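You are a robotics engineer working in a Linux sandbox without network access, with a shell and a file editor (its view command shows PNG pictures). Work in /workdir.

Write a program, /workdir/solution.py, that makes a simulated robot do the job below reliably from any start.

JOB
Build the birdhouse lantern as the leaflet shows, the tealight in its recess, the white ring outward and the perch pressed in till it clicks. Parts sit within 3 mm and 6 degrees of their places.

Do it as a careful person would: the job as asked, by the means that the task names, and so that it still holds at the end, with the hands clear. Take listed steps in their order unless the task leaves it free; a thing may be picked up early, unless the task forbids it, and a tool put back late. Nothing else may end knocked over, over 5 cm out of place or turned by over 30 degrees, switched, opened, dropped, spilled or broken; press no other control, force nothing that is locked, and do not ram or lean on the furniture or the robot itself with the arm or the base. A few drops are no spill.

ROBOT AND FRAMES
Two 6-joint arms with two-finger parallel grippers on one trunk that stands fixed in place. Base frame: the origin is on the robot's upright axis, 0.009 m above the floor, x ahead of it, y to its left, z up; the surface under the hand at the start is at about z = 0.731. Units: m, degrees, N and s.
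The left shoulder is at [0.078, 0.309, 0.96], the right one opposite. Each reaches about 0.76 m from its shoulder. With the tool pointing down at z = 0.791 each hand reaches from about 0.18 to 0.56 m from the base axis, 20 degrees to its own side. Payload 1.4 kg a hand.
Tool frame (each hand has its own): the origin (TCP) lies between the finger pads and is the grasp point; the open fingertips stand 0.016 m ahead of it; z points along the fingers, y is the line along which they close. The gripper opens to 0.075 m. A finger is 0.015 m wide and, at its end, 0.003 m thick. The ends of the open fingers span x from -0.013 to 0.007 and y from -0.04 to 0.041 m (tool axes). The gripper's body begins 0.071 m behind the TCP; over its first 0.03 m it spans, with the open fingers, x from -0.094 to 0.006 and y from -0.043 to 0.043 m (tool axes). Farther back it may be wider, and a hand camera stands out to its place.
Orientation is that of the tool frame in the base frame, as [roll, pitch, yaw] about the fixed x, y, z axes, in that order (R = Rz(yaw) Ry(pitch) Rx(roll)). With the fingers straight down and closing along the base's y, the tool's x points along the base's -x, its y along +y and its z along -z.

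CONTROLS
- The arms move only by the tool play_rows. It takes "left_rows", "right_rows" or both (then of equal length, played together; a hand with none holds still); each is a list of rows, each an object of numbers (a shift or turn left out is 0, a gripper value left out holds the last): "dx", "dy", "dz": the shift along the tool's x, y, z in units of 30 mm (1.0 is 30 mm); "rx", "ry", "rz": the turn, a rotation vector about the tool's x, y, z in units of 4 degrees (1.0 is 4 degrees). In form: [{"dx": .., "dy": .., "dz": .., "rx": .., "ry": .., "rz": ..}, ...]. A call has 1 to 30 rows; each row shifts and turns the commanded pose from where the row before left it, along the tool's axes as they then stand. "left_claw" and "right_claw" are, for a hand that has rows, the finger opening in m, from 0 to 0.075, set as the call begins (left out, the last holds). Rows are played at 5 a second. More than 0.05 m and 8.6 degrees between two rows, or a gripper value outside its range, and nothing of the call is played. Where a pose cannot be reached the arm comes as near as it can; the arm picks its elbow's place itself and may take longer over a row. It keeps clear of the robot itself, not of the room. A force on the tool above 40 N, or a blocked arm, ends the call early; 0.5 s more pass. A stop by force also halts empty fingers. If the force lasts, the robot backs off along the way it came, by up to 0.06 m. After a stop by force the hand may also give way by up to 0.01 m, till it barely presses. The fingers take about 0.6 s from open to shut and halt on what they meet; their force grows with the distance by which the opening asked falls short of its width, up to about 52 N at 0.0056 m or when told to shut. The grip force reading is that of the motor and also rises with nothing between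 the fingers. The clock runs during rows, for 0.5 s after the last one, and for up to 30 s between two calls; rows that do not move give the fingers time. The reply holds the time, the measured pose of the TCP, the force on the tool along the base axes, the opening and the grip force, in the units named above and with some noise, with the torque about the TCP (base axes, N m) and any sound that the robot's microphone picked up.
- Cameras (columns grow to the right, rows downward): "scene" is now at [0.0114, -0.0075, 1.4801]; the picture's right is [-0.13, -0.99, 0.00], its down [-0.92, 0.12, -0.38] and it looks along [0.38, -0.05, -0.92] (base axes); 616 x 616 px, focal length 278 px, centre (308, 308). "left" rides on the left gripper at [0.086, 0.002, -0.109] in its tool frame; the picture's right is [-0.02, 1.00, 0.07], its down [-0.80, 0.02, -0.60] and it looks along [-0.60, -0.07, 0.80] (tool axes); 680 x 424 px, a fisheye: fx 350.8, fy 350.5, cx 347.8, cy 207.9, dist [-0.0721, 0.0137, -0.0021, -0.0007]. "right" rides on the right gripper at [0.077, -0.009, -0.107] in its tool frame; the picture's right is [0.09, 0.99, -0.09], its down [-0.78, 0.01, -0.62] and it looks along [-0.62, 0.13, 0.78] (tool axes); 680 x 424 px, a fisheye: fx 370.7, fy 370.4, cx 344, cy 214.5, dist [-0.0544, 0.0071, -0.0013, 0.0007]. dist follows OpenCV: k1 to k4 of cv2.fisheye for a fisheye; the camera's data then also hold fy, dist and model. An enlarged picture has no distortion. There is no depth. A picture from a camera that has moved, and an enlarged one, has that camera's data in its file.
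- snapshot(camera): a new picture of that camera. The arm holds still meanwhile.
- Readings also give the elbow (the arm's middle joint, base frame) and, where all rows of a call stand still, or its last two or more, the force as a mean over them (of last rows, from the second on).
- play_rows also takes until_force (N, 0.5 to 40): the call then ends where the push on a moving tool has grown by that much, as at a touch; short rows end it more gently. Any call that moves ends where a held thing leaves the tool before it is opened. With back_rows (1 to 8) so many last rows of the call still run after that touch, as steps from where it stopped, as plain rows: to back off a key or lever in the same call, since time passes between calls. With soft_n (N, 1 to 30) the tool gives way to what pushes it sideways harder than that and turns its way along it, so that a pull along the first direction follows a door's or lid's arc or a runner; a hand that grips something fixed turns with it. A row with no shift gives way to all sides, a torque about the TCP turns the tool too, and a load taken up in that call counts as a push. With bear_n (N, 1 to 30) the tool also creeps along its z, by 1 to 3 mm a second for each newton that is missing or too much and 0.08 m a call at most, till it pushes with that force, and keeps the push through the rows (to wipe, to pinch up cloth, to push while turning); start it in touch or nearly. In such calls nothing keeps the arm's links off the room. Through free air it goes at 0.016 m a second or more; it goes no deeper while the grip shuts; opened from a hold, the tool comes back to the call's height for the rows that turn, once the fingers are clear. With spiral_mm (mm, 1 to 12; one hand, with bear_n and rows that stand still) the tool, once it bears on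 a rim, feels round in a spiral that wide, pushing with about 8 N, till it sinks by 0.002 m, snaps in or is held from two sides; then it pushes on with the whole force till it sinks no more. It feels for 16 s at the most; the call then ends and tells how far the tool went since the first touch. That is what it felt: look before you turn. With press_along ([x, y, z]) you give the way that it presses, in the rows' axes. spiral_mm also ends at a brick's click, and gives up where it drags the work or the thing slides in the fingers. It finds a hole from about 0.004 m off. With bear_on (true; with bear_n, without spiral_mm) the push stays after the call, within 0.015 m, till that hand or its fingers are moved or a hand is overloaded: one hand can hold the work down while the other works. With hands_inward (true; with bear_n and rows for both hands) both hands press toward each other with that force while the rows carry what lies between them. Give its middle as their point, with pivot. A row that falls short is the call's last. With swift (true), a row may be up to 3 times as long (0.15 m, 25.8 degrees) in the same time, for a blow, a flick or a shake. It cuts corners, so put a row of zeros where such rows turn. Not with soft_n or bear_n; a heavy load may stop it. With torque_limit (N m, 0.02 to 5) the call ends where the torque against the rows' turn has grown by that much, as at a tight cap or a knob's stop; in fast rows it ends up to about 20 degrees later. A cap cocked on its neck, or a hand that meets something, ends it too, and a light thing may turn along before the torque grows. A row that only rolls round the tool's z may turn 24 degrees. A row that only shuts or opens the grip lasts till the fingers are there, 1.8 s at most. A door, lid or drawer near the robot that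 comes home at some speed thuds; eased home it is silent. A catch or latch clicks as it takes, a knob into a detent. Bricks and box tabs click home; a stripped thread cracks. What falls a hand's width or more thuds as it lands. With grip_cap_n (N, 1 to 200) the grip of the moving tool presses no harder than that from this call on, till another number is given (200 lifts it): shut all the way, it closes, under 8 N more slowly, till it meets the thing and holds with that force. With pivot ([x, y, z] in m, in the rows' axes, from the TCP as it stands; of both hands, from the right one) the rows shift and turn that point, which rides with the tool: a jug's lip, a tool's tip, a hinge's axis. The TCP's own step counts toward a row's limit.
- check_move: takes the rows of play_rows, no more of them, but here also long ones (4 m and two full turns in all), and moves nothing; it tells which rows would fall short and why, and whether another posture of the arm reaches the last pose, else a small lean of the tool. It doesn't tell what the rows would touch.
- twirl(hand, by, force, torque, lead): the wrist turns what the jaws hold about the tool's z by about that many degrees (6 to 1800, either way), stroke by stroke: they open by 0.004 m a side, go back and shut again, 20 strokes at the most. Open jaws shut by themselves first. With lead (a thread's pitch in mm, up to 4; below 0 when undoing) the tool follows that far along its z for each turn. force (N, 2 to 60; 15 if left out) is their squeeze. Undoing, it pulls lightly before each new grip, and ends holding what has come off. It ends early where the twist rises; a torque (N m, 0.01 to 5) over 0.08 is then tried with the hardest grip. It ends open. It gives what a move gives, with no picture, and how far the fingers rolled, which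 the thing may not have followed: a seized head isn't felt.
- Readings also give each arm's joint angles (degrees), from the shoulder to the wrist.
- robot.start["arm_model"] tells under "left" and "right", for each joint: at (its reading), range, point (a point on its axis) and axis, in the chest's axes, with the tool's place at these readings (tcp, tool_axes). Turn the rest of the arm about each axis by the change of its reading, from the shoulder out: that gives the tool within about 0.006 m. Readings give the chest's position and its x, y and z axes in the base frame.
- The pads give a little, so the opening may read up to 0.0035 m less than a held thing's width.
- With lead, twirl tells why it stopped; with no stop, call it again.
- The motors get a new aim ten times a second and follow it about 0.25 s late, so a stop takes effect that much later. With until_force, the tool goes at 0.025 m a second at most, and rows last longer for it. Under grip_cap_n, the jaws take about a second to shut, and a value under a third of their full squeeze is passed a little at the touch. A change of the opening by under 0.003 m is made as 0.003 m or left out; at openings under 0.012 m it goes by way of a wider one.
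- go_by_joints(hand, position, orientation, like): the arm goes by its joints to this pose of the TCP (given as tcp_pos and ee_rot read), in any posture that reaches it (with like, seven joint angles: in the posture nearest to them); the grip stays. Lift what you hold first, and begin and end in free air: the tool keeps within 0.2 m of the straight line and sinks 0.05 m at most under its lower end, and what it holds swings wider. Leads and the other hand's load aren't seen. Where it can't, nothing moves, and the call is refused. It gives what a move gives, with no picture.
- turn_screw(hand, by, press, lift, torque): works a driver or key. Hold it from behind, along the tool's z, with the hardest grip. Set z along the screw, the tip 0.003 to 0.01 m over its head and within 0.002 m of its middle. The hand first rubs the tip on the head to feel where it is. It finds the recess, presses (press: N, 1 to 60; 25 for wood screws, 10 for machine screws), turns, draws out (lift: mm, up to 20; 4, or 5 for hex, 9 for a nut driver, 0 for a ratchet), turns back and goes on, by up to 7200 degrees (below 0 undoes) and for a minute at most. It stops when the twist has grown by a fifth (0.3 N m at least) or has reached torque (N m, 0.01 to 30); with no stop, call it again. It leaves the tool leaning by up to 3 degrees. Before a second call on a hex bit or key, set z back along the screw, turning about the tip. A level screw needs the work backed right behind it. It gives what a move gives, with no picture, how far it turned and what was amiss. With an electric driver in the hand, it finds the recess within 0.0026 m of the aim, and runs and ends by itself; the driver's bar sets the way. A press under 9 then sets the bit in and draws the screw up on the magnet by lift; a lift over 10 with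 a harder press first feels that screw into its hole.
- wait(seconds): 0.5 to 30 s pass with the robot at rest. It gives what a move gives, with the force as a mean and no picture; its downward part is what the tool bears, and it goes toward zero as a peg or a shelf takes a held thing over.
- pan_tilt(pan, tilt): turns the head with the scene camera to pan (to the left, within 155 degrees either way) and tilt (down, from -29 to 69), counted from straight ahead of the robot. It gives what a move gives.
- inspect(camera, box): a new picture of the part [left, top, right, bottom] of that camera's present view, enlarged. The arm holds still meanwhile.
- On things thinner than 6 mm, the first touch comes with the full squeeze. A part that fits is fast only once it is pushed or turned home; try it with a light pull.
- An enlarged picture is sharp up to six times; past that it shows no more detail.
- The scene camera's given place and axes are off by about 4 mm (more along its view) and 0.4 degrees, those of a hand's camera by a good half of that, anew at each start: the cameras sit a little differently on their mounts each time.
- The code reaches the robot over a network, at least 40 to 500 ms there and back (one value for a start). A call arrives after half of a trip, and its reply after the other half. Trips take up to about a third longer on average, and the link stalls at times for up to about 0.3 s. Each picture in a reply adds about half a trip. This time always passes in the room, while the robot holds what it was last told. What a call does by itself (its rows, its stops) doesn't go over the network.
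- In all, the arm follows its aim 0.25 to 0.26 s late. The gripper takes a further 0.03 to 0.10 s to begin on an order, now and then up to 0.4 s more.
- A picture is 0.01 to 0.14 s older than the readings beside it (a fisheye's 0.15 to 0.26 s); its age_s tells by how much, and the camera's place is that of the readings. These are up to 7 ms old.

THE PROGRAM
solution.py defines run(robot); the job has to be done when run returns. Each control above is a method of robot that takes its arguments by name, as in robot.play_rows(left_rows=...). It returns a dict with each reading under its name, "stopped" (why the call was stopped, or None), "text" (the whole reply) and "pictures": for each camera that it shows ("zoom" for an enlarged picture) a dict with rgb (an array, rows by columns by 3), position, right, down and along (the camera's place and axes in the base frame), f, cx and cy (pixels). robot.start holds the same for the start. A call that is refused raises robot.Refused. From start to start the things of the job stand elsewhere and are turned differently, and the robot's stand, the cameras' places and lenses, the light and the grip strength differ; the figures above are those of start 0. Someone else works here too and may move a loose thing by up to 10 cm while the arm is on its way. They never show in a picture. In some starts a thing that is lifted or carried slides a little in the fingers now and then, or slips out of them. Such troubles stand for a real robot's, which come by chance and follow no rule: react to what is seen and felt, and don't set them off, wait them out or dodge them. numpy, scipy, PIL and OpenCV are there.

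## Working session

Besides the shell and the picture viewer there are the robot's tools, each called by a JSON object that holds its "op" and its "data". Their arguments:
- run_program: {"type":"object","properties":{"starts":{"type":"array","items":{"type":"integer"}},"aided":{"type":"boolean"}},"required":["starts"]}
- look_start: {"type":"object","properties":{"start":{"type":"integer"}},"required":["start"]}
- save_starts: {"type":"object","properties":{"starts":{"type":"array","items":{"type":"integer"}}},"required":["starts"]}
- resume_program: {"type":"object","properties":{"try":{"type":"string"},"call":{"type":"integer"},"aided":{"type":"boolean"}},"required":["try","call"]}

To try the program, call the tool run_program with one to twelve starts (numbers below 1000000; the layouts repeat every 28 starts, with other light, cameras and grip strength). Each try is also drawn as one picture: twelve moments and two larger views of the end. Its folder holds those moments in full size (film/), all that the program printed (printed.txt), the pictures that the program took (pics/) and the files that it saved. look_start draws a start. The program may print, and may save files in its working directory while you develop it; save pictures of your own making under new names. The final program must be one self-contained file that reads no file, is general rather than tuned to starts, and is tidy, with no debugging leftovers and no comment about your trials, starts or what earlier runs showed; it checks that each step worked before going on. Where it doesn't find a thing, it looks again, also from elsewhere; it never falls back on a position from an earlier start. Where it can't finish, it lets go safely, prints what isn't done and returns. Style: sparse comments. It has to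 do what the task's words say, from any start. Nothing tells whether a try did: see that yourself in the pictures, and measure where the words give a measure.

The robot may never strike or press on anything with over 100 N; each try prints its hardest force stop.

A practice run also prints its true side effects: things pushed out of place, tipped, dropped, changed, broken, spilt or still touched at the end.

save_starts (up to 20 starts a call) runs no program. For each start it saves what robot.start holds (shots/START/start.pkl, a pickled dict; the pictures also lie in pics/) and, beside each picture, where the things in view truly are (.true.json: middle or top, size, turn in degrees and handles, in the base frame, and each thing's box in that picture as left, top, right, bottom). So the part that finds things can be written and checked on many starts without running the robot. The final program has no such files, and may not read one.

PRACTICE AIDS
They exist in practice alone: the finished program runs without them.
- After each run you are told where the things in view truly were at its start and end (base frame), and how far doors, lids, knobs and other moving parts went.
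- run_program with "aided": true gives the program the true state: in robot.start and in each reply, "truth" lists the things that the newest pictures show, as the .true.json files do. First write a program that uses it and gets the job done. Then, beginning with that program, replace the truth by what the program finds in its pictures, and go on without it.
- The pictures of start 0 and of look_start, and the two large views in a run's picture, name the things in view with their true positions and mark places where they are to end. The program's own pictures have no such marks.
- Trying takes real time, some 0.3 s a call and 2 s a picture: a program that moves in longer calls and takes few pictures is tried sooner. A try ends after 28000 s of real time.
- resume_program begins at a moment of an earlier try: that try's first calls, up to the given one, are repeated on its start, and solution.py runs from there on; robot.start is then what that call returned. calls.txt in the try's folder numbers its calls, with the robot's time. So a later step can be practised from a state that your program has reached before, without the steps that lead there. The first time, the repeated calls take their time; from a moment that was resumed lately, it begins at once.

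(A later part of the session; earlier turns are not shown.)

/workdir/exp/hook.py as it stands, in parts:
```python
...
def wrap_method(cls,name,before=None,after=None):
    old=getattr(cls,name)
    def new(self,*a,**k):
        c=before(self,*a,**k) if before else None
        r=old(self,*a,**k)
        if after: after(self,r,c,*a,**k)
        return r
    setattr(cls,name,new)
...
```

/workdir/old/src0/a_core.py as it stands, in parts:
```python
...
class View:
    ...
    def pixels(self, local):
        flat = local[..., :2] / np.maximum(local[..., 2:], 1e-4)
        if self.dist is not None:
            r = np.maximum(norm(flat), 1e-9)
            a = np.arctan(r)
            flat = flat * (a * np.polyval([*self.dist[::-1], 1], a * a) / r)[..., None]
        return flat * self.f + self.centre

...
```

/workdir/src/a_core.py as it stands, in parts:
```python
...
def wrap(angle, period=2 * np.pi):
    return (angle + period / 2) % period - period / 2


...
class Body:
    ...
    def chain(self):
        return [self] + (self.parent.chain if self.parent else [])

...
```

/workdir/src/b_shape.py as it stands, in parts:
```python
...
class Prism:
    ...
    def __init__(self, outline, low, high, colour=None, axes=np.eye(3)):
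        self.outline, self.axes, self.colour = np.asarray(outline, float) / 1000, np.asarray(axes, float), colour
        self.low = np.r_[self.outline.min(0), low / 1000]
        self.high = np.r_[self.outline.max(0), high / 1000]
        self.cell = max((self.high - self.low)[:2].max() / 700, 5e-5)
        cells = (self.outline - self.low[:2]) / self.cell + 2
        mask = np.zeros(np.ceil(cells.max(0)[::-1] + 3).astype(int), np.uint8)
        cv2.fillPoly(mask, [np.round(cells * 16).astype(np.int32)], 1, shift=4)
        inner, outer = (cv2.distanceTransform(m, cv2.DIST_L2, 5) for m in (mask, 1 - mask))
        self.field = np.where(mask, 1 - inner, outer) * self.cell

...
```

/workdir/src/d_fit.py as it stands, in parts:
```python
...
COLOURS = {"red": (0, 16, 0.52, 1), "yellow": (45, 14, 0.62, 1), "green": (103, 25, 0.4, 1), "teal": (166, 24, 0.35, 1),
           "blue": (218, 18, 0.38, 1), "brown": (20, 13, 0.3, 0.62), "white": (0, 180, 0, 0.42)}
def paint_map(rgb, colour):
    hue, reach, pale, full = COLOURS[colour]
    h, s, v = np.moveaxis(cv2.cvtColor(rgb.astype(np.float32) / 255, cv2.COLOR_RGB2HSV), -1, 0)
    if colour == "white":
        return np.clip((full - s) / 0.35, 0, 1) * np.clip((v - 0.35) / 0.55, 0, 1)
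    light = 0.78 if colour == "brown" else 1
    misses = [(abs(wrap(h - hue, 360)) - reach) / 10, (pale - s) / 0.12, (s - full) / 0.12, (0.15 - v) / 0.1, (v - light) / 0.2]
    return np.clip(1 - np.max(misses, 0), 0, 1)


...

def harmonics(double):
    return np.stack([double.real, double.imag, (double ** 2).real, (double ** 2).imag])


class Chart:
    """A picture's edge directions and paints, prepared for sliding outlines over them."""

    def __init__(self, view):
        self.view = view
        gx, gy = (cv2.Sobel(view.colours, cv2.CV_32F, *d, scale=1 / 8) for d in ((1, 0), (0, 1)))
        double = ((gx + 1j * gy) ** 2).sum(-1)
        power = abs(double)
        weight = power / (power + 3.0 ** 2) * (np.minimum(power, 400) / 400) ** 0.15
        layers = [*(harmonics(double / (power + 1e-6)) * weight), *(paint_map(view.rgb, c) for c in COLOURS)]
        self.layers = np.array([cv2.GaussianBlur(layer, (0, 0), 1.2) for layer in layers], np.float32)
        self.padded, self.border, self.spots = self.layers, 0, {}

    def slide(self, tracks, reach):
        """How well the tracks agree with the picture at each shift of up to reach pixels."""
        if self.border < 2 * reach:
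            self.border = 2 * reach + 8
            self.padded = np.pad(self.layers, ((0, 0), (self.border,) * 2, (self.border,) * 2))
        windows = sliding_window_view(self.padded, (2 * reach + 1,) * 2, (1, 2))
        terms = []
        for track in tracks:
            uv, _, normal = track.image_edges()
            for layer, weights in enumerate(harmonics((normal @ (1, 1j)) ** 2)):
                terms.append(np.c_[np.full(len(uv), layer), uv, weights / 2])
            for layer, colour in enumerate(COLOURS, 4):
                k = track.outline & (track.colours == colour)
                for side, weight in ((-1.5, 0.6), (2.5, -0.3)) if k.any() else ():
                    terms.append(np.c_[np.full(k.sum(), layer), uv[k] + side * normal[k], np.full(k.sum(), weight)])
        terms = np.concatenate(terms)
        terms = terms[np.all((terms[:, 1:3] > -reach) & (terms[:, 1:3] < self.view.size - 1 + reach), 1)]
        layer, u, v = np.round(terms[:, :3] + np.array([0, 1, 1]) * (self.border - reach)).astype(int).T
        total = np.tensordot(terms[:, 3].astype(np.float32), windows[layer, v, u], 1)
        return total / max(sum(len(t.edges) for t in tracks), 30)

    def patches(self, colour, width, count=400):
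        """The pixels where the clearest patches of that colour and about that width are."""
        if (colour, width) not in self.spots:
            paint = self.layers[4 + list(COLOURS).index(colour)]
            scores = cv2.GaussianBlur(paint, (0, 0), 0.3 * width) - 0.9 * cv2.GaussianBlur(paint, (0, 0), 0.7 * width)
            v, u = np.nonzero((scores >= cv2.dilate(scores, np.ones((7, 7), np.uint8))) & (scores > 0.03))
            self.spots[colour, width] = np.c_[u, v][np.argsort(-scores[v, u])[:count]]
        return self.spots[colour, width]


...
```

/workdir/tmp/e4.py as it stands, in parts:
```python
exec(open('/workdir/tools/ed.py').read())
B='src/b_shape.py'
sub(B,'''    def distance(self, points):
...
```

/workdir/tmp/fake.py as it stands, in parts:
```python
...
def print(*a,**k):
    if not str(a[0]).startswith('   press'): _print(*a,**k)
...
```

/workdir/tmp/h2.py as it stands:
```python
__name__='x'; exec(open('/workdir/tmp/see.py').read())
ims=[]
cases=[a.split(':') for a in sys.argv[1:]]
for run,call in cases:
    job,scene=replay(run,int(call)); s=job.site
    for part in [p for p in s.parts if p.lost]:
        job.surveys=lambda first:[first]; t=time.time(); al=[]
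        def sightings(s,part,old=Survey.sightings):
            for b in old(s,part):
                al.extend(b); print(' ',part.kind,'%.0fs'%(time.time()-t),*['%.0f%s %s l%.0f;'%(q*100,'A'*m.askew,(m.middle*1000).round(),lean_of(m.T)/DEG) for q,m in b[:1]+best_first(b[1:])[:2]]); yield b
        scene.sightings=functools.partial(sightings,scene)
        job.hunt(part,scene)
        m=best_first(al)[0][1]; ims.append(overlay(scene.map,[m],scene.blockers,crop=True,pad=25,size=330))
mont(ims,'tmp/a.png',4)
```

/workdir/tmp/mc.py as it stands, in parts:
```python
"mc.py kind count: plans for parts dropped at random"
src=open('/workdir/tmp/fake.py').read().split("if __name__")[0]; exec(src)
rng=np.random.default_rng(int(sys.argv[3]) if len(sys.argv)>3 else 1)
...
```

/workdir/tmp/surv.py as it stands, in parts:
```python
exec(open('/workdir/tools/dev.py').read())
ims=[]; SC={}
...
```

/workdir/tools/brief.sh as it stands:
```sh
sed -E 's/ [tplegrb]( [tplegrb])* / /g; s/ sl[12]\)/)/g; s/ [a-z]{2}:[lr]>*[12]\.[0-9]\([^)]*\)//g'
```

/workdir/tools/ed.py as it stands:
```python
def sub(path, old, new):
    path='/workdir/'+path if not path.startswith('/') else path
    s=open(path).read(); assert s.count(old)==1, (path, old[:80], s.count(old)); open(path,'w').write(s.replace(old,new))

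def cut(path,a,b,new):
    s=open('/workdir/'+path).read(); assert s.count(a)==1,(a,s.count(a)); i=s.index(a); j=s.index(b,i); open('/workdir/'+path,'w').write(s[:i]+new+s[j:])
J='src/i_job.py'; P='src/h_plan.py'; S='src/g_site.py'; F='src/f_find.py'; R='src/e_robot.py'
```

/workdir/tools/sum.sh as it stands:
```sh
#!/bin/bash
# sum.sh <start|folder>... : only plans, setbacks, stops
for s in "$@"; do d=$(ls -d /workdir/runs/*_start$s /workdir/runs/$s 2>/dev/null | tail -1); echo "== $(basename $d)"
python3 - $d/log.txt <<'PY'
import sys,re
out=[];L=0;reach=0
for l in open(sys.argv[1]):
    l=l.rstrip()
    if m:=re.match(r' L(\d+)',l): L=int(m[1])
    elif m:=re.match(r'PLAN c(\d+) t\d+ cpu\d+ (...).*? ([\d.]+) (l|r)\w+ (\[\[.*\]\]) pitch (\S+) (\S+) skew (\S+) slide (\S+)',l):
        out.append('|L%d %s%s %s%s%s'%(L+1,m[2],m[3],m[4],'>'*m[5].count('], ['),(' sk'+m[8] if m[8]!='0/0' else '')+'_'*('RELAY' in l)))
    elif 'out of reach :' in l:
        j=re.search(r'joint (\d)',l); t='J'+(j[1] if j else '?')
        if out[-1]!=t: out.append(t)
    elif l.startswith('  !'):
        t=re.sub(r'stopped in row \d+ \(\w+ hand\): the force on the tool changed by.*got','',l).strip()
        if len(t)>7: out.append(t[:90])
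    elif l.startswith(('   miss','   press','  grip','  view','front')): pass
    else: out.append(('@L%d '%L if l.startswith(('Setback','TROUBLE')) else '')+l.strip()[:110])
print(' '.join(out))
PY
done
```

```bash
cd /workdir && ls -d runs/046*; ls -la runs/046_start32 runs/046_start32/pics | head -40; tail -5 runs/046_start32/printed.txt runs/046_start32/calls.txt | cut -c1-300; df -h . /tmp; free -m; cat /sys/fs/cgroup/memory.max /sys/fs/cgroup/memory.events 2>/dev/null; du -sh runs; ps aux --sort=-rss | head -5 | cut -c1-200; dmesg 2>/dev/null | tail -5
```

```text
runs/046_start32
runs/046_start33
runs/046_start35
runs/046_start36
runs/046_start39
runs/046_start40
runs/046_start41
runs/046_start42
runs/046_start45
runs/046_start47
runs/046_start50
runs/046_start54
runs/046_start32:
total 984
drwxr-xr-x  4 agent agent   4096 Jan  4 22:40 .
drwxr-xr-x 97 agent agent   4096 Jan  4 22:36 ..
-rw-r--r--  1 agent agent    149 Jan  1  1970 calls.txt
drwxr-xr-x  2 agent agent   4096 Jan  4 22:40 film
-rw-r--r--  1 agent agent 841214 Jan  1  1970 film.png
-rw-r--r--  1 agent agent      0 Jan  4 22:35 log.txt
drwxr-xr-x  2 agent agent   4096 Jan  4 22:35 pics
-rw-r--r--  1 agent agent      0 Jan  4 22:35 printed.txt
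-rw-r--r--  1 agent agent 141137 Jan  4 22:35 solution.py

runs/046_start32/pics:
total 4932
drwxr-xr-x 2 agent agent   4096 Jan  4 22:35 .
drwxr-xr-x 4 agent agent   4096 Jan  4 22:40 ..
-rw-r--r-- 1 agent agent    274 Jan  1  1970 000_left.json
-rw-r--r-- 1 agent agent 399906 Jan  1  1970 000_left.png
-rw-r--r-- 1 agent agent    277 Jan  1  1970 000_right.json
-rw-r--r-- 1 agent agent 401448 Jan  1  1970 000_right.png
-rw-r--r-- 1 agent agent    195 Jan  1  1970 000_scene.json
-rw-r--r-- 1 agent agent 545296 Jan  1  1970 000_scene.png
-rw-r--r-- 1 agent agent    196 Jan  1  1970 004_scene.json
-rw-r--r-- 1 agent agent 544025 Jan  1  1970 004_scene.png
-rw-r--r-- 1 agent agent    197 Jan  1  1970 005_zoom.json
-rw-r--r-- 1 agent agent 485591 Jan  1  1970 005_zoom.png
-rw-r--r-- 1 agent agent    196 Jan  1  1970 006_zoom.json
-rw-r--r-- 1 agent agent 525762 Jan  1  1970 006_zoom.png
-rw-r--r-- 1 agent agent    197 Jan  1  1970 007_zoom.json
-rw-r--r-- 1 agent agent 563893 Jan  1  1970 007_zoom.png
-rw-r--r-- 1 agent agent    196 Jan  1  1970 008_zoom.json
-rw-r--r-- 1 agent agent 498401 Jan  1  1970 008_zoom.png
-rw-r--r-- 1 agent agent    198 Jan  1  1970 009_zoom.json
-rw-r--r-- 1 agent agent 513901 Jan  1  1970 009_zoom.png
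-rw-r--r-- 1 agent agent    197 Jan  1  1970 010_zoom.json
-rw-r--r-- 1 agent agent 503241 Jan  1  1970 010_zoom.png
Filesystem      Size  Used Avail Use% Mounted on
/dev/vda        252G  9.0G   73G  12% /
/dev/vda        252G  9.0G   73G  12% /
               total        used        free      shared  buff/cache   available
Mem:            3984         325        3717          13         132        3659
Swap:              0           0           0
7.4G	runs
USER       PID %CPU %MEM    VSZ   RSS TTY      STAT START   TIME COMMAND
root         1  0.3  0.3  70532 15708 ?        S<Ll 10:53   2:35 /process_api --firecracker-init --addr 0.0.0.0:2024 --max-ws-buffer-size 32768 --block-local-connections --log-vsock-port 5002 --contro
agent    23491  0.0  0.1   7112  4208 ?        R    22:45   0:00 ps aux --sort=-rss
agent      450  0.0  0.0   6200  3436 ?        Ss   10:53   0:00 bash /dev/fd/3tail: option used in invalid context -- 5
```

```bash
cd /workdir && grep -n "OPPONENT =" src/a_core.py; python3 - <<'E'
exec(open('tools/ed.py').read())
D='src/d_fit.py'
cut(D,'def harmonics(double):','        terms = []','''def harmonics(double):
    return [part for wave in (double, double ** 2) for part in (wave.real, wave.imag)]


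def edge_field(view):
    """The picture's edges as complex numbers, with twice their direction as the angle and their clarity as the length."""
    double = sum((cv2.Sobel(plane, -1, 1, 0, scale=1 / 8) + 1j * cv2.Sobel(plane, -1, 0, 1, scale=1 / 8)) ** 2
                 for plane in cv2.split(view.colours))
    power = abs(double)
    return double / (power + 1e-6), power / (power + 3.0 ** 2) * (np.minimum(power, 400) / 400) ** 0.15


class Chart:
    """A picture's edge directions and paints, prepared for sliding outlines over them."""

    def __init__(self, view):
        directions, clarity = edge_field(view)
        layers = itertools.chain((wave * clarity for wave in harmonics(directions)), (paint_map(view.rgb, c) for c in COLOURS))
        self.layers = np.array([np.int8(np.round(127 * cv2.GaussianBlur(layer, (0, 0), 1.2))) for layer in layers])
        self.view, self.padded, self.border, self.spots = view, self.layers, 0, {}

    def slide(self, tracks, reach):
        """How well the tracks agree with the picture at each shift of up to reach pixels."""
        if self.border < 2 * reach:
            self.border = 2 * reach + 8
            self.padded = np.pad(self.layers, ((0, 0), (self.border,) * 2, (self.border,) * 2))
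        windows = sliding_window_view(self.padded, (2 * reach + 1,) * 2, (1, 2))
''')
sub(D,'''"""The picture's edges as complex numbers, with twice their direction as the angle and their clarity as the length."""''','''"""The picture's edge directions, as complex numbers with twice their angle, and how clear they are."""''')
sub(D,'''        total = np.tensordot(terms[:, 3].astype(np.float32), windows[layer, v, u], 1)
''','''        total = np.einsum("n,nij->ij", np.float32(terms[:, 3] / 127), windows[layer, v, u])
''')
sub(D,"paint = self.layers[4 + list(COLOURS).index(colour)]","paint = self.layers[4 + list(COLOURS).index(colour)] / np.float32(127)")
sub(D,'''    misses = [(abs(wrap(h - hue, 360)) - reach) / 10, (pale - s) / 0.12, (s - full) / 0.12, (0.15 - v) / 0.1, (v - light) / 0.2]
    return np.clip(1 - np.max(misses, 0), 0, 1)''','''    misses = [(abs(wrap(h - hue, 360)) - reach) / 10, (pale - s) / 0.12, (s - full) / 0.12, (0.15 - v) / 0.1, (v - light) / 0.2]
    return np.clip(1 - functools.reduce(np.maximum, misses), 0, 1)''')
sub('src/b_shape.py','np.where(mask, 1 - inner, outer) * self.cell','np.where(mask, 1 - inner, outer) * np.float32(self.cell)')
E
python3 -c "import numpy; print(numpy.__version__)"; time python3 tmp/mem.py
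```

```text
220:OPPONENT = np.array([[0.33, 0.34, 0.33], [0.9, -0.9, 0], [0.45, 0.45, -0.9]], np.float32).T
2.3.5
import 136 136
survey 204 190
 chart [630 438] 211 211
 chart [891 619] 245 245
 chart [445 309] 279 265
floor 289 273
 chart [1260  875] 327 315
gable wall 327 315
0.98820110 327 315
 chart [436 436] 327 315
 chart [308 308] 327 315
 chart [218 218] 327 315
 chart [616 616] 327 315
 chart [891 619] 327 307
 chart [630 438] 327 307
 chart [445 309] 327 307
post rack 327 307
0.98820110 327 307
roof 327 307
 chart [1260  875] 345 323
bird 345 323
perch 345 323
tealight 345 338
kit 345 338
clutter 345 338
real	0m17.345s
user	0m17.152s
sys	0m0.162s
```

```bash
cd /workdir && tools/build.sh src/*.py exp/hook.py; cat > tmp/mem2.py <<'E'
import resource,sys
src=open('/workdir/tmp/fake.py').read()
a,b=src.split('\n',1) if src.startswith('exec') else (None,None)
i=src.index("exec(open('/workdir/tools/dev.py').read())")+len("exec(open('/workdir/tools/dev.py').read())")
extra='''
PEAK=[0]
def mk(n):
    def f(s,r,c,*a,**k):
        m=resource.getrusage(0).ru_maxrss//1024
        if m>PEAK[0]+20: PEAK[0]=m; sys.stderr.write('%s %d\\n'%(n,m))
    return f
for n in ('distance','gaps','cost','picks','places','backing','lookout','shove','drag','shifts','route','handover','relay'): wrap_method(Planner,n,None,mk(n))
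for n in ('__init__','clashes','chains'): wrap_method(Grasps,n,None,mk(n))
'''
exec(src[:i]+extra+src[i:])
E
(timeout 500 python3 tmp/mem2.py 11 2>&1 | tools/brief.sh > tmp/o1 & python3 tmp/surv.py 042_start17 042_start4 042_start26 040_start15 041_start22 041_start25 > tmp/o2 2>&1; python3 tmp/h2.py 042_start4:67 042_start25:454 >> tmp/o2 2>&1; wait); cat tmp/o1; tail -n 14 tmp/o2
```

```text
2713 solution.py
__init__ 253
distance 293
distance 346
11 DRAG(tea -90 -155) po:l>>9.6(50,50) SHOVE(floo by low r0.0: -80 0 0) pe:l_7.3(-20,-20) pe:l3.0(40,40) 230s
  File "/workdir/tmp/surv.py", line 7, in <module>
    t=time.time(); S,L,P,sc,s=load_survey(f); w=S.wide; ps,L=S.kit(); bad=[]
                              ~~~~~~~~~~~^^^
  File "<string>", line 100, in load_survey
  File "<string>", line 97, in rundir
IndexError: list index out of range
  post 1s 31 [456. 265. 780.] l0;
  post 10s 60 [402. 158. 743.] l90; 99A [401. 156. 750.] l79;
Traceback (most recent call last):
  File "/workdir/tmp/h2.py", line 5, in <module>
    job,scene=replay(run,int(call)); s=job.site
              ~~~~~~^^^^^^^^^^^^^^^
  File "<string>", line 4, in replay
FileNotFoundError: [Errno 2] No such file or directory: '/workdir/runs/042_start25/job454.pkl'
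```

```bash
cd /workdir && head -4 tmp/o2; rm -rf runs/046*
```

```text
17 0.992 fl79 ga58/19 wa80 po81 ro93/09 bi87/08 pe90/30 te69/20 2 17s
4 0.982 fl98 ga42/23 wa75 po83 ro91/23 bi91/19 pe88/45 te79/34 3 20s
26 0.996 fl99 ga55/26 wa77 po88 ro91/16 bi97 pe92/32 te63/16 3 17s
15 0.992 fl90 ga44/32 wa72 po86 ro91/24 bi57 pe90/39 te79/35 2 23s
```

{"op": "run_program", "data": {"starts": [54,39,35,36,40,41,42]}}

```text
start 54: the program ran to its end; ended at 207 s after 53 calls; force stops 0; side effects: none; picture: runs/047_start54/film.png
truly, at the start (base frame, m): birdhouse floor middle [0.341, -0.016, 0.755], turned 88.0 degrees; corner post middle [0.496, 0.281, 0.796], turned 109.0 degrees; corner post middle [0.557, 0.302, 0.796], turned -161.0 degrees; corner post middle [0.515, 0.225, 0.796], turned -166.0 degrees; corner post middle [0.577, 0.246, 0.796], turned -161.0 degrees; entrance wall middle [0.575, -0.2, 0.813], turned -100.0 degrees; low wall middle [0.513, -0.189, 0.791], turned 80.0 degrees; low wall middle [0.494, -0.298, 0.791], turned 80.0 degrees; gable wall middle [0.556, -0.309, 0.813], turned -100.0 degrees; roof middle [0.387, 0.192, 0.784], turned -83.0 degrees; wooden bird middle [0.526, 0.024, 0.771], turned 6.0 degrees; battery tealight middle [0.779, 0.181, 0.765], turned 104.0 degrees; perch middle [0.484, -0.019, 0.754], turned -125.0 degrees; warp roller middle [0.365, 0.462, 0.763], turned -20.0 degrees; bead cup middle [0.378, 0.621, 0.758], turned -51.0 degrees; warp roller middle [0.447, 0.45, 0.763], turned -11.0 degrees
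truly, at the end (base frame, m): birdhouse floor middle [0.341, -0.016, 0.755], turned 88.0 degrees; corner post middle [0.496, 0.281, 0.796], turned 109.0 degrees; corner post middle [0.557, 0.302, 0.796], turned -161.0 degrees; corner post middle [0.515, 0.225, 0.796], turned -166.0 degrees; corner post middle [0.577, 0.246, 0.796], turned -161.0 degrees; entrance wall middle [0.575, -0.2, 0.813], turned -100.0 degrees; low wall middle [0.513, -0.189, 0.791], turned 80.0 degrees; low wall middle [0.494, -0.298, 0.791], turned 80.0 degrees; gable wall middle [0.556, -0.309, 0.813], turned -100.0 degrees; roof middle [0.387, 0.192, 0.784], turned -83.0 degrees; wooden bird middle [0.526, 0.024, 0.771], turned 6.0 degrees; battery tealight middle [0.779, 0.181, 0.765], turned 104.0 degrees; perch middle [0.484, -0.019, 0.754], turned -125.0 degrees; napkin holder middle [0.352, -0.495, 0.76], turned -96.0 degrees; warp roller middle [0.365, 0.462, 0.763], turned -20.0 degrees; bead cup middle [0.378, 0.621, 0.758], turned -51.0 degrees

start 39: the program ran to its end; ended at 1718 s after 1065 calls; force stops 0; side effects: none; picture: runs/047_start39/film.png
truly, at the start (base frame, m): birdhouse floor middle [0.522, -0.152, 0.74], turned -120.0 degrees; corner post middle [0.567, 0.176, 0.781], turned 163.0 degrees; corner post middle [0.627, 0.154, 0.781], turned 76.0 degrees; corner post middle [0.547, 0.122, 0.781], turned -22.0 degrees; corner post middle [0.607, 0.1, 0.781], turned 160.0 degrees; entrance wall middle [0.581, -0.353, 0.797], turned -120.0 degrees; low wall middle [0.527, -0.322, 0.776], turned 60.0 degrees; low wall middle [0.474, -0.416, 0.776], turned 60.0 degrees; gable wall middle [0.527, -0.447, 0.797], turned -120.0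 degrees; roof middle [0.395, 0.042, 0.768], turned -89.0 degrees; wooden bird middle [0.687, -0.15, 0.756], turned -157.0 degrees; battery tealight middle [0.729, 0.08, 0.75], turned 162.0 degrees; perch middle [0.326, -0.185, 0.739], turned -88.0 degrees; bead cup middle [0.44, 0.466, 0.743], turned -124.0 degrees; warp roller middle [0.437, 0.338, 0.749], turned -3.0 degrees; thumb nut middle [0.553, 0.566, 0.74], turned -149.0 degrees
truly, at the end (base frame, m): birdhouse floor middle [0.453, -0.161, 0.74], turned -118.0 degrees; corner post middle [0.511, -0.137, 0.781], turned -30.0 degrees; corner post middle [0.439, -0.099, 0.781], turned 65.0 degrees; corner post middle [0.467, -0.222, 0.781], turned -115.0 degrees; corner post middle [0.395, -0.185, 0.781], turned 150.0 degrees; entrance wall middle [0.417, -0.142, 0.807], turned -118.0 degrees; low wall middle [0.431, -0.204, 0.786], turned -27.0 degrees; gable wall middle [0.489, -0.179, 0.807], turned -117.0 degrees; roof middle [0.454, -0.161, 0.852], turned -117.0 degrees; wooden bird middle [0.456, -0.157, 0.901], turned -117.0 degrees; battery tealight middle [0.453, -0.16, 0.761], turned 109.0 degrees; perch middle [0.401, -0.134, 0.786], turned -118.0 degrees; napkin holder middle [0.308, -0.6, 0.745], turned -102.0 degrees

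start 35: the program ran to its end; ended at 785 s after 519 calls; force stops 1, the hardest at 40 N; side effects: none; picture: runs/047_start35/film.png
truly, at the start (base frame, m): birdhouse floor middle [0.494, -0.001, 0.746], turned -94.0 degrees; corner post middle [0.42, 0.139, 0.786], turned -73.0 degrees; corner post middle [0.358, 0.129, 0.786], turned 96.0 degrees; corner post middle [0.411, 0.195, 0.786], turned 7.0 degrees; corner post middle [0.349, 0.185, 0.786], turned 9.0 degrees; entrance wall middle [0.572, -0.279, 0.802], turned -112.0 degrees; low wall middle [0.556, -0.157, 0.781], turned 68.0 degrees; low wall middle [0.516, -0.256, 0.781], turned 68.0 degrees; gable wall middle [0.612, -0.18, 0.802], turned -112.0 degrees; roof middle [0.58, 0.185, 0.774], turned -102.0 degrees; wooden bird middle [0.636, 0.3, 0.761], turned -177.0 degrees; battery tealight middle [0.388, -0.196, 0.756], turned -97.0 degrees; perch middle [0.382, -0.067, 0.745], turned -91.0 degrees; post rack middle [0.377, 0.209, 0.746], turned 99.0 degrees; napkin holder middle [0.468, -0.499, 0.752], turned -86.0 degrees; warp roller middle [0.4, 0.409, 0.753], turned 4.0 degrees
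truly, at the end (base frame, m): birdhouse floor middle [0.494, -0.001, 0.746], turned -94.0 degrees; corner post middle [0.42, 0.139, 0.786], turned -73.0 degrees; corner post middle [0.358, 0.129, 0.786], turned 96.0 degrees; corner post middle [0.411, 0.195, 0.786], turned 7.0 degrees; corner post middle [0.349, 0.185, 0.786], turned 9.0 degrees; entrance wall middle [0.572, -0.279, 0.802], turned -112.0 degrees; low wall middle [0.556, -0.157, 0.781], turned 68.0 degrees; low wall middle [0.516, -0.256, 0.781], turned 68.0 degrees; gable wall middle [0.612, -0.18, 0.802], turned -112.0 degrees; roof middle [0.58, 0.185, 0.774], turned -102.0 degrees; wooden bird middle [0.636, 0.3, 0.761], turned -177.0 degrees; battery tealight middle [0.449, 0.001, 0.771], turned 87.0 degrees; perch middle [0.382, -0.067, 0.745], turned -91.0 degrees; bead cup middle [0.294, 0.574, 0.75], turned -118.0 degrees; thumb nut middle [0.283, 0.641, 0.745], turned -141.0 degrees; warp roller middle [0.322, 0.429, 0.753], turned 18.0 degrees

start 36: the program ran to its end; ended at 855 s after 750 calls; force stops 0; side effects: none; picture: runs/047_start36/film.png
truly, at the start (base frame, m): birdhouse floor middle [0.474, -0.013, 0.739], turned 169.0 degrees; corner post middle [0.573, 0.253, 0.78], turned -15.0 degrees; corner post middle [0.634, 0.23, 0.78], turned 161.0 degrees; corner post middle [0.552, 0.197, 0.78], turned 70.0 degrees; corner post middle [0.613, 0.175, 0.78], turned 160.0 degrees; entrance wall middle [0.514, -0.189, 0.797], turned -103.0 degrees; low wall middle [0.452, -0.175, 0.775], turned 77.0 degrees; low wall middle [0.428, -0.283, 0.775], turned 77.0 degrees; gable wall middle [0.49, -0.296, 0.797], turned -103.0 degrees; roof middle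 [0.436, 0.208, 0.768], turned 66.0 degrees; wooden bird middle [0.313, 0.257, 0.755], turned -144.0 degrees; battery tealight middle [0.244, -0.147, 0.749], turned 129.0 degrees; perch middle [0.383, -0.174, 0.738], turned -108.0 degrees; warp roller middle [0.366, 0.462, 0.747], turned -5.0 degrees; wall rack middle [0.473, -0.236, 0.74], turned -103.0 degrees; bead cup middle [0.433, 0.61, 0.742], turned -150.0 degrees
truly, at the end (base frame, m): birdhouse floor middle [0.475, -0.016, 0.739], turned 170.0 degrees; corner post middle [0.531, 0.016, 0.78], turned -9.0 degrees; corner post middle [0.419, -0.048, 0.78], turned 172.0 degrees; corner post middle [0.516, -0.065, 0.78], turned -103.0 degrees; corner post middle [0.434, 0.034, 0.78], turned 77.0 degrees; entrance wall middle [0.483, 0.025, 0.808], turned 170.0 degrees; low wall middle [0.524, -0.025, 0.786], turned 80.0 degrees; low wall middle [0.426, -0.007, 0.786], turned 79.0 degrees; gable wall middle [0.468, -0.056, 0.808], turned 170.0 degrees; roof middle [0.476, -0.015, 0.853], turned -10.0 degrees; wooden bird middle [0.48, -0.016, 0.903], turned 170.0 degrees; battery tealight middle [0.475, -0.015, 0.76], turned 161.0 degrees; perch middle [0.486, 0.043, 0.786], turned 170.0 degrees; napkin holder middle [0.266, -0.49, 0.744], turned -102.0 degrees; warp roller middle [0.366, 0.462, 0.747], turned -5.0 degrees

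start 40: the program ran to its end; ended at 797 s after 653 calls; force stops 0; side effects: none; picture: runs/047_start40/film.png
truly, at the start (base frame, m): birdhouse floor middle [0.486, 0.113, 0.752], turned -82.0 degrees; corner post middle [0.264, 0.255, 0.792], turned 97.0 degrees; corner post middle [0.327, 0.263, 0.792], turned 2.0 degrees; corner post middle [0.271, 0.198, 0.792], turned -78.0 degrees; corner post middle [0.334, 0.206, 0.792], turned -173.0 degrees; entrance wall middle [0.56, -0.082, 0.808], turned -73.0 degrees; low wall middle [0.501, -0.1, 0.787], turned 107.0 degrees; low wall middle [0.532, -0.203, 0.787], turned 107.0 degrees; gable wall middle [0.591, -0.185, 0.808], turned -73.0 degrees; roof middle [0.461, 0.318, 0.78], turned -80.0 degrees; wooden bird middle [0.577, 0.251, 0.767], turned 11.0 degrees; battery tealight middle [0.283, 0.045, 0.762], turned -94.0 degrees; perch middle [0.371, 0.024, 0.751], turned -58.0 degrees; napkin holder middle [0.425, -0.431, 0.758], turned -86.0 degrees; post rack middle [0.305, 0.183, 0.752], turned -83.0 degrees; warp roller middle [0.258, 0.466, 0.76], turned 7.0 degrees
truly, at the end (base frame, m): birdhouse floor middle [0.491, 0.081, 0.752], turned -60.0 degrees; corner post middle [0.48, 0.019, 0.792], turned -153.0 degrees; corner post middle [0.432, 0.102, 0.792], turned 122.0 degrees; corner post middle [0.502, 0.142, 0.792], turned 28.0 degrees; corner post middle [0.55, 0.059, 0.792], turned -58.0 degrees; entrance wall middle [0.456, 0.06, 0.819], turned -60.0 degrees; low wall middle [0.467, 0.122, 0.798], turned -150.0 degrees; low wall middle [0.515, 0.038, 0.798], turned -150.0 degrees; gable wall middle [0.526, 0.1, 0.819], turned -60.0 degrees; roof middle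 [0.492, 0.081, 0.863], turned -60.0 degrees; wooden bird middle [0.49, 0.085, 0.912], turned -60.0 degrees; battery tealight middle [0.49, 0.081, 0.773], turned 79.0 degrees; perch middle [0.441, 0.052, 0.798], turned -60.0 degrees; warp roller middle [0.258, 0.466, 0.76], turned 7.0 degrees; bead cup middle [0.275, 0.639, 0.755], turned -82.0 degrees; warp roller middle [0.365, 0.487, 0.76], turned 17.0 degrees

start 41: the program ran to its end; ended at 1507 s after 793 calls; force stops 0; side effects: none; picture: runs/047_start41/film.png
truly, at the start (base frame, m): birdhouse floor middle [0.39, 0.05, 0.742], turned 165.0 degrees; corner post middle [0.47, 0.344, 0.785], turned 6.0 degrees; corner post middle [0.537, 0.36, 0.785], turned 105.0 degrees; corner post middle [0.485, 0.283, 0.785], turned 5.0 degrees; corner post middle [0.551, 0.3, 0.785], turned -166.0 degrees; entrance wall middle [0.644, -0.154, 0.803], turned -83.0 degrees; low wall middle [0.565, -0.047, 0.78], turned 97.0 degrees; low wall middle [0.58, -0.162, 0.78], turned 97.0 degrees; gable wall middle [0.63, -0.039, 0.803], turned -83.0 degrees; roof middle [0.359, 0.338, 0.772], turned -89.0 degrees; wooden bird middle [0.628, 0.199, 0.758], turned 143.0 degrees; battery tealight middle [0.449, -0.187, 0.753], turned -21.0 degrees; perch middle [0.526, 0.059, 0.741], turned -91.0 degrees; post rack middle [0.523, 0.271, 0.742], turned -76.0 degrees; napkin holder middle [0.509, -0.403, 0.746], turned -110.0 degrees; warp roller middle [0.316, 0.523, 0.749], turned 8.0 degrees
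truly, at the end (base frame, m): birdhouse floor middle [0.391, 0.048, 0.742], turned 166.0 degrees; corner post middle [0.431, -0.007, 0.785], turned -104.0 degrees; corner post middle [0.452, 0.077, 0.785], turned -14.0 degrees; corner post middle [0.352, 0.103, 0.785], turned 74.0 degrees; corner post middle [0.331, 0.018, 0.785], turned 167.0 degrees; entrance wall middle [0.402, 0.09, 0.814], turned 166.0 degrees; low wall middle [0.341, 0.06, 0.791], turned 76.0 degrees; low wall middle [0.441, 0.036, 0.791], turned 77.0 degrees; gable wall middle [0.381, 0.006, 0.814], turned 166.0 degrees; roof middle [0.359, 0.338, 0.772], turned -89.0 degrees; wooden bird middle [0.628, 0.199, 0.758], turned 143.0 degrees; battery tealight middle [0.39, 0.047, 0.764], turned -174.0 degrees; perch middle [0.429, -0.045, 0.741], turned -110.0 degrees; warp roller middle [0.316, 0.523, 0.749], turned 8.0 degrees; bead cup middle [0.332, 0.644, 0.744], turned -110.0 degrees; warp roller middle [0.409, 0.534, 0.749], turned -12.0 degrees

start 42: the program ran to its end; ended at 972 s after 679 calls; force stops 0; side effects: none; picture: runs/047_start42/film.png
truly, at the start (base frame, m): birdhouse floor middle [0.486, 0.117, 0.755], turned -166.0 degrees; corner post middle [0.57, 0.396, 0.796], turned 174.0 degrees; corner post middle [0.634, 0.387, 0.796], turned 172.0 degrees; corner post middle [0.562, 0.338, 0.796], turned -1.0 degrees; corner post middle [0.626, 0.329, 0.796], turned 172.0 degrees; entrance wall middle [0.499, -0.17, 0.812], turned -113.0 degrees; low wall middle [0.484, -0.044, 0.791], turned 67.0 degrees; low wall middle [0.442, -0.145, 0.791], turned 67.0 degrees; gable wall middle [0.542, -0.069, 0.812], turned -113.0 degrees; roof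 middle [0.443, 0.375, 0.784], turned -116.0 degrees; wooden bird middle [0.292, 0.086, 0.771], turned -91.0 degrees; battery tealight middle [0.351, 0.044, 0.765], turned -144.0 degrees; perch middle [0.326, -0.102, 0.754], turned -132.0 degrees; napkin holder middle [0.265, -0.351, 0.761], turned -104.0 degrees; bead handle middle [0.417, -0.478, 0.765], turned -7.0 degrees; bead handle middle [0.476, -0.333, 0.765], turned 9.0 degrees
truly, at the end (base frame, m): birdhouse floor middle [0.495, 0.116, 0.755], turned -168.0 degrees; corner post middle [0.534, 0.166, 0.796], turned 14.0 degrees; corner post middle [0.455, 0.066, 0.796], turned -166.0 degrees; corner post middle [0.551, 0.086, 0.796], turned -79.0 degrees; corner post middle [0.438, 0.147, 0.796], turned 101.0 degrees; entrance wall middle [0.503, 0.076, 0.823], turned 12.0 degrees; low wall middle [0.543, 0.127, 0.802], turned 102.0 degrees; low wall middle [0.446, 0.107, 0.802], turned 102.0 degrees; gable wall middle [0.486, 0.156, 0.823], turned -168.0 degrees; roof middle [0.494, 0.117, 0.868], turned -168.0 degrees; wooden bird middle [0.49, 0.116, 0.917], turned 11.0 degrees; battery tealight middle [0.494, 0.117, 0.776], turned -142.0 degrees; perch middle [0.506, 0.059, 0.802], turned 11.0 degrees; napkin holder middle [0.265, -0.351, 0.761], turned -104.0 degrees; warp roller middle [0.397, 0.591, 0.763], turned -15.0 degrees; bead handle middle [0.417, -0.478, 0.765], turned -7.0 degrees
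```

```bash
cd /workdir && sed -i "s/t=re.sub(r'stopped in row/l=re.sub(r'stops so far: \\\\d+, the hardest at \\\\d+ N','',l); t=re.sub(r'stopped in row/" tools/sum.sh; tools/sum.sh 54 39 35 36 40 41 42
```

```text
== 047_start54
DRAG c17 tealight left [-106.  106.] @L1 Setback: the tealight is not where it was HUNT c31 tealight / 73 None [790. 178. 756.] lean 0  1s DRAG c31 tealight left [-106.  106.] @L2 Setback: the tealight is not where it was HUNT c45 tealight / 74 None [790. 178. 756.] lean 0  1s DRAG c45 tealight left [-106.  106.] @L3 Setback: the tealight is not where it was @L3 TROUBLE the tealight is not where it was UNDONE ['tealight', 'post', 'low wall', 'entrance wall', 'gable wall', 'perch', 'roof', 'bird'] END calls 53 scale 0.994 level 0.7400
== 047_start39
DRAG c17 tealight left [ -90. -156.] HUNT c44 tealight / 13 75 None [716.  54. 755.] lean 0  2s dragged [-6.1 -20.7 0.2 | 0.0 0.0 -6.8] DRAG c44 tealight left [ -90. -156.] HUNT c71 tealight / 12 16 73 None [715.  44. 756.] lean 0  2s dragged [-0.9 -9.9 0.3 | 0.0 0.0 -6.7] DRAG c71 tealight left [ -90. -156.] HUNT c96 tealight / 12 16 15 75 None [712.  25. 755.] lean 0  2s dragged [-2.8 -18.9 -0.3 | -0.0 0.0 6.7] DRAG c96 tealight left [-106. -106.] HUNT c123 tealight / 12 17 16 6 76 None [702.   6. 756.] lean 0  3s dragged [-10.2 -19.0 0.3 | -0.0 -0.0 6.4] DRAG c123 tealight left [-85. -85.] HUNT c150 tealight / 12 16 16 6 6 69 None [694.  -6. 756.] lean 0  2s dragged [-8.3 -11.8 0.4 | -0.0 -0.0 -0.2] DRAG c150 tealight left [-85. -85.] dragged [-74.6 -82.0 0.5 | -0.0 0.0 -0.9] |L13 tea1.1 r |L26 pos0.1 l |L36 pos0.4 l |L50 pos0.6 r |L60 pos8.3 l>> |L92 low0.1 r |L100 low0.3 r SHOVE c743 floor low r 0.0 (-80 0 0) shoved (-72 -5 2) |L110 ent0.5 r |L118 gab0.1 r |L126 per8.4 l_ |L131 per3.8 l !c879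 left hand out of reach, : row 7 (row 7: the arm would meet the robot's body; short b @L131 Setback: the perch has shifted |L132 per6.3 l_ |L137 per5.4 l_ |L142 per3.3 l !c923 right hand out of reach, : row 17 (row 17: the arm would meet the robot's body; shor !c967 heard: snap |L151 roo0.1 r |L160 bir2.0 r @L162 Setback: the bird does not sit in the hand as planned |L163 bir0.3 r UNDONE [] END calls 1065 scale 0.956 level 0.7329
== 047_start35
|L1 tea1.8 l @L12 Setback: the tealight has slid in the hand |L13 tea4.5 l_ |L15 tea1.2 l @L18 Setback: the tealight has slid in the hand |L19 tea0.2 l @L23 Setback: the tealight or its place is not where it should be |L24 tea2.9 l @L24 Setback: the tealight or its place is not where it should be ASIDE c197 tealight @L24 Setback: there is no way to take the tealight to its place HUNT c214 tealight / 10 17 23 65 None [379. -23. 756.] lean 0  2s |L25 tea1.1 l @L52 Setback: the tealight does not go in |L53 tea4.9 l_ !c459  stopped in row 9 (left hand): the force on the tool passed its limit at 40 N (the r |L55 tea1.3 l @L55 Setback: the tealight is not where it was HUNT c476 tealight / 9 9 6 6 82 None [463.  -3. 755.] lean 0  1s |L56 tea1.4 l @L58 Setback: the tealight does not sit in the hand as planned |L59 tea3.9 l_ !c497 left hand out of reach, : row 1 (row 1: the arm can't take that pose from this postu |L61 tea1.4 l @L61 Setback: the tealight is not where it was HUNT c512 tealight / 9 10 8 7 81 None [467.  -0. 755.] lean 0  1s |L62 tea1.4 l @L62 Setback: the tealight is not where it was @L62 TROUBLE the tealight is not where it was UNDONE ['tealight', 'post', 'low wall', 'entrance wall', 'gable wall', 'perch', 'roof', 'bird'] END calls 519 scale 0.971 level 0.7392
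== 047_start36
|L1 tea0.3 l |L9 pos0.1 l |L19 pos0.1 l |L31 pos0.1 l |L39 pos4.4 l sk-5/0 |L62 low0.1 r |L70 low3.0 r |L82 ent2.1 r |L92 gab0.1 r |L100 per2.9 l !c656 heard: snap |L110 roo0.6 l |L118 bir1.5 l UNDONE [] END calls 750 scale 0.980 level 0.7300
== 047_start40
|L1 tea0.1 l |L9 pos0.0 l |L17 pos0.0 l |L29 pos0.0 l |L37 pos0.1 l |L45 low1.8 l sk0/-4 |L61 low0.4 r SHOVE c389 floor low l 0.0 (0 -40 22) shoved (3 -35 21) |L71 ent1.2 l |L80 gab3.9 l |L88 per2.9 r !c549 heard: snap |L98 roo0.2 l |L108 bir0.1 l UNDONE [] END calls 653 scale 0.955 level 0.7434
== 047_start41
|L1 tea0.1 r |L9 pos0.0 l |L17 pos0.0 l @L17 Setback: the post is not where it was HUNT c109 post / 33 100 None [515. 440. 738.] lean 90  21s |L18 pos0.0 l |L26 pos0.0 l @L28 Setback: the post does not sit in the hand as planned |L29 pos0.0 l |L34 pos4.0 l> SHOVE c235 wall rack low r 3.3 (-36 0 -21) shoved (-38 -1 -21) |L47 low0.3 r |L55 low0.3 r |L68 ent0.3 r |L79 gab0.4 r @L79 Setback: the gable wall has shifted |L80 gab2.0 r sk0/-12 |L88 per7.2 l_ |L93 per3.0 l !c533 heard: thud stopped in row 5 (left hand): the held thing left the tool; the commande @L95 Setback: the perch slipped out of the fingers HUNT c542 perch / 6 2 92 None [435. -54. 741.] lean 0  2s DRAG c542 perch right [-30. -52.] HUNT c567 perch / 7 2 5 93 None [435. -54. 741.] lean 0  2s dragged [0.1 -0.0 -0.1 | 0.0 0.0 -0.1] DRAG c567 perch right [-42. -42.] HUNT c589 perch / 5 2 6 3 93 None [435. -54. 741.] lean 0  2s dragged [-0.0 0.0 0.0 | -0.0 0.0 0.1] DRAG c589 perch right [-42. -42.] HUNT c612 perch / 6 2 5 3 3 94 None [435. -54. 741.] lean 0  2s dragged [-0.0 -0.0 -0.0 | 0.0 -0.0 -0.1] DRAG c612 perch right [-30. -52.] HUNT c633 perch / 5 2 6 3 3 6 93 None [435. -54. 741.] lean 0  2s dragged [0.0 -0.0 -0.0 | -0.0 -0.0 0.0] DRAG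 c633 perch right [-30. -52.] HUNT c656 perch / 6 2 6 3 3 5 6 93 None [435. -54. 741.] lean 0  2s dragged [0.0 0.0 -0.0 | -0.0 -0.0 0.1] DRAG c656 perch right [-30. -52.] HUNT c678 perch / 7 2 5 3 3 4 5 5 93 None [435. -54. 741.] lean 0  3s dragged [-0.0 0.0 0.0 | 0.0 0.0 0.0] DRAG c678 perch right [-30. -52.] HUNT c702 perch / 6 2 5 3 3 5 5 5 5 93 None [435. -54. 741.] lean 0  3s dragged [-0.0 -0.1 -0.0 | 0.0 0.0 -0.1] DRAG c702 perch right [-30. -52.] HUNT c726 perch / 6 2 5 3 3 5 5 5 5 5 94 None [435. -54. 741.] lean 0  3s dragged [0.0 0.0 -0.0 | -0.0 -0.0 0.1] DRAG c726 perch right [-42. -42.] HUNT c748 perch / 5 2 5 3 3 5 5 5 5 5 3 93 None [435. -54. 741.] lean 0  3s dragged [-0.0 -0.0 -0.0 | 0.0 0.0 -0.0] DRAG c748 perch right [-30. -52.] HUNT c772 perch / 7 2 6 3 3 6 6 6 6 6 3 6 93 None [435. -54. 741.] lean 0  3s dragged [0.0 0.0 -0.0 | -0.0 -0.0 0.0] @L115 Setback: there is no way to take the perch to its place @L115 Setback: there is no way to take the perch to its place @L115 Setback: there is no way to take the perch to its place @L115 TROUBLE there is no way to take the perch to its place UNDONE ['perch', 'roof', 'bird'] END calls 793 scale 1.028 level 0.7338
== 047_start42
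|L1 tea0.1 l |L9 pos0.1 l |L27 pos0.1 l |L35 pos0.1 l |L43 pos0.5 l |L51 low2.2 l sk0/-4 |L59 low0.6 r |L67 ent4.5 r> |L78 gab0.3 r |L86 per3.3 r !c532 heard: snap |L97 roo0.2 l |L111 bir0.1 l @L113 Setback: the bird does not sit in the hand as planned |L114 bir0.1 l UNDONE [] END calls 679 scale 0.974 level 0.7447
```

```bash
cd /workdir && sed -n 1,32p runs/047_start35/log.txt | cut -c1-200; sed -n 1,4p runs/047_start54/log.txt; ls tools; cat tools/look.py 2>/dev/null | head -20
```

```text
PLAN c25 t131 cpu36 tealight 1.8 left [[0.0, 0.0, 15.0]] pitch 30 30 skew 0/0 slide 0.003 [0. 0.] 
 L1 c32 sl tea60 l[6.3 -11.1 8.4 | -0.9 -2.3 -0.6] r[-0.5 -5.2 0.5 | -0.0 0.0 -0.2] tea[1.6 -1.0 0.8 | -0.0 0.0 1.4]
 L2 c34 l tea50
  grip c38 34.7 mm 6.1 N
 L3 c40 l tea*53 tea*[-2.6 -0.4 -1.3 | 0.4 -0.4 -0.2]
  view dropped left
 L4 c44 slr flo59 tea*60 l[-0.8 -0.7 1.2 | -0.2 -0.0 0.3] r[1.6 -7.1 4.3 | -1.4 -1.7 -0.8] flo[-0.8 -0.9 1.3 | 0.0 -0.0 -0.0] tea*[-2.3 0.6 3.9 | -0.0 1.3 -0.6]
   miss [2.9, -4.6, 24.0] [0.4, 0.8, 1.1] [-1, 0, 2]
 L5 c50 slr flo58 tea*60 l[3.9 11.7 -4.4 | 0.8 -2.9 0.9] r[-1.6 2.5 -4.9 | 0.1 0.0 -0.2] flo[2.8 3.3 -4.7 | -0.0 0.0 -0.0] tea*[4.4 -0.4 -8.4 | 0.2 1.9 0.2]
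   miss [2.2, 8.3, 9.9] [-1.0, -0.5, 0.6] [2, -1, -2]
  !c57 stopped in row 4 (left hand): the force on the tool changed by as much as was asked; the commanded pose now lies on the row's line, as far along as the tool got
 L6 c61 lr flo62 tea*49 tea*[-4.1 -0.7 2.1 | 0.6 0.2 -0.2]
   miss [6.2, -8.1, 4.6] [-1.0, -0.3, 0.4] [3, -2, 6]
 L7 c68 slr flo60 tea*49 l[1.3 -2.1 0.5 | -0.2 -0.2 -0.3] tea*[1.0 0.0 -0.5 | -0.1 0.8 0.0]
   miss [-2.4, 0.0, 5.8] [0.7, 0.6, -0.5] [-5, 3, 1]
  !c75 stopped in row 6 (left hand): the force on the tool changed by as much as was asked; the commanded pose now lies on the row's line, as far along as the tool got
 L8 c79 lr flo67 tea*51 l[0.4 1.6 0.1 | 0.4 -0.1 0.3] tea*[-2.7 0.2 6.2 | 0.1 0.6 -0.3]
   miss [6.7, -5.4, 0.7] [-0.9, -0.1, -0.0] [3, -2, 4]
 L9 c86 slr flo63 tea*50 tea*[-0.2 -0.7 -2.5 | 0.3 -4.1 0.4]
   miss [-1.8, 0.6, 6.7] [-2.3, -3.1, -0.4] [-2, 1, 1]
  !c93 stopped in row 3 (left hand): the force on the tool changed by as much as was asked; the commanded pose now lies on the row's line, as far along as the tool got
 L10 c97 lr flo65 tea*53 l[0.1 1.2 1.0 | 0.5 0.1 0.2] tea*[0.4 0.7 -1.7 | -1.5 -3.8 0.7]
   miss [-4.9, 4.6, 3.6] [-1.2, -3.7, 0.3] [0, 1, 1]
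 L11 c104 slr flo62 tea*60 l[-0.5 3.3 3.5 | 0.6 -0.2 0.2] r[-1.4 -0.3 1.8 | -0.0 0.1 -0.0] flo[-1.6 -2.4 1.6 | 0.0 -0.0 0.3] tea*[2.5 0.6 -5.3 | -0.2 0.1 -0.4]
   miss [4.2, 4.7, 10.3] [-0.2, -1.0, 0.6] [4, -3, 4]
  view dropped left
 L12 c113 lr flo66 tea*55 tea*[-10.9 -0.3 1.1 | 0.6 0.8 -0.2]
Setback: the tealight has slid in the hand
PLAN c114 t308 cpu49 tealight 4.5 left [[-8.0, 9.0, 4.0]] pitch 27 28 skew 0/0 slide 0.0 [360.  -0.] RELAY
  view dropped scene
  view dropped left
 L13 c118 slr flo77 tea*43 l[-1.5 1.8 0.2 | 0.4 0.0 -0.1] r[1.4 -1.0 1.3 | -0.1 -0.2 0.0] flo[-0.7 -0.8 0.9 | 0.0 0.0 -0.0] tea*[6.5 0.1 -1.1 | -0.4 -4.2 0.2]
DRAG c17 tealight left [-106.  106.]
  grip c19 0.0 mm 42.7 N
 L1 c21   tea[0.0 0.0 0.0 | 0.0 0.0 0.0]
Setback: the tealight is not where it was
brief.sh
build.sh
dev.py
ed.py
ends.py
fake.sh
log.sh
look.py
maps.py
mont.py
near.py
part.sh
pecks.py
roofs.py
sum.sh
tr.py
"look.py run(start no. or folder) n... [raw] [big] [full] : replays looks with the present code"
import os; os.path.exists("/workdir/tmp/a.png") and os.remove("/workdir/tmp/a.png")
exec(open('/workdir/tools/dev.py').read())
ims=[]; A=sys.argv[2:]; size=800 if 'big' in A else 520
for n in [a for a in A if a.isdigit()]:
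    job,(views,parts,unsure,*more)=load_look(sys.argv[1],n); s=job.site
    r=s.study(views,parts,unsure,*more) if 'raw' not in A else {}
    print(n,' '.join('%s%.0f'%(short(p),q*100) for p,q in r.items()))
    for v in views:
        ts=s.tracks(v,parts)
        for t in ts: t.search(0.0003); t.misses()
        print('   ',v.chain[-1].hand[0] if v.parent else 's',' '.join('%s %.0f/%.0f/%.0f'%(short(t.part),t.support*100,t.paint()*100,t.extent*1000) for t in ts))
        ims.append(overlay(v,[] if 'bare' in A else parts,[*s.things,*s.arms],size=size,crop=False if 'full' in A else (unsure if 'near' in A else parts),pad=40))
mont(ims,'/workdir/tmp/a.png',min(len(ims),2 if size>600 else 3))
```

```bash
cd /workdir && python3 tools/look.py 35 1 3 5
```

```text
1 tea60
    s tea 76/60/155
    l tea 81/60/216
3 tea*53
    l tea* 72/60/166
5 flo59 tea*61
    s flo 59/97/741 tea* 29/60/113
    l flo 23/94/675 tea* 84/60/164
    r flo 66/89/715 tea* 17/60/118
```

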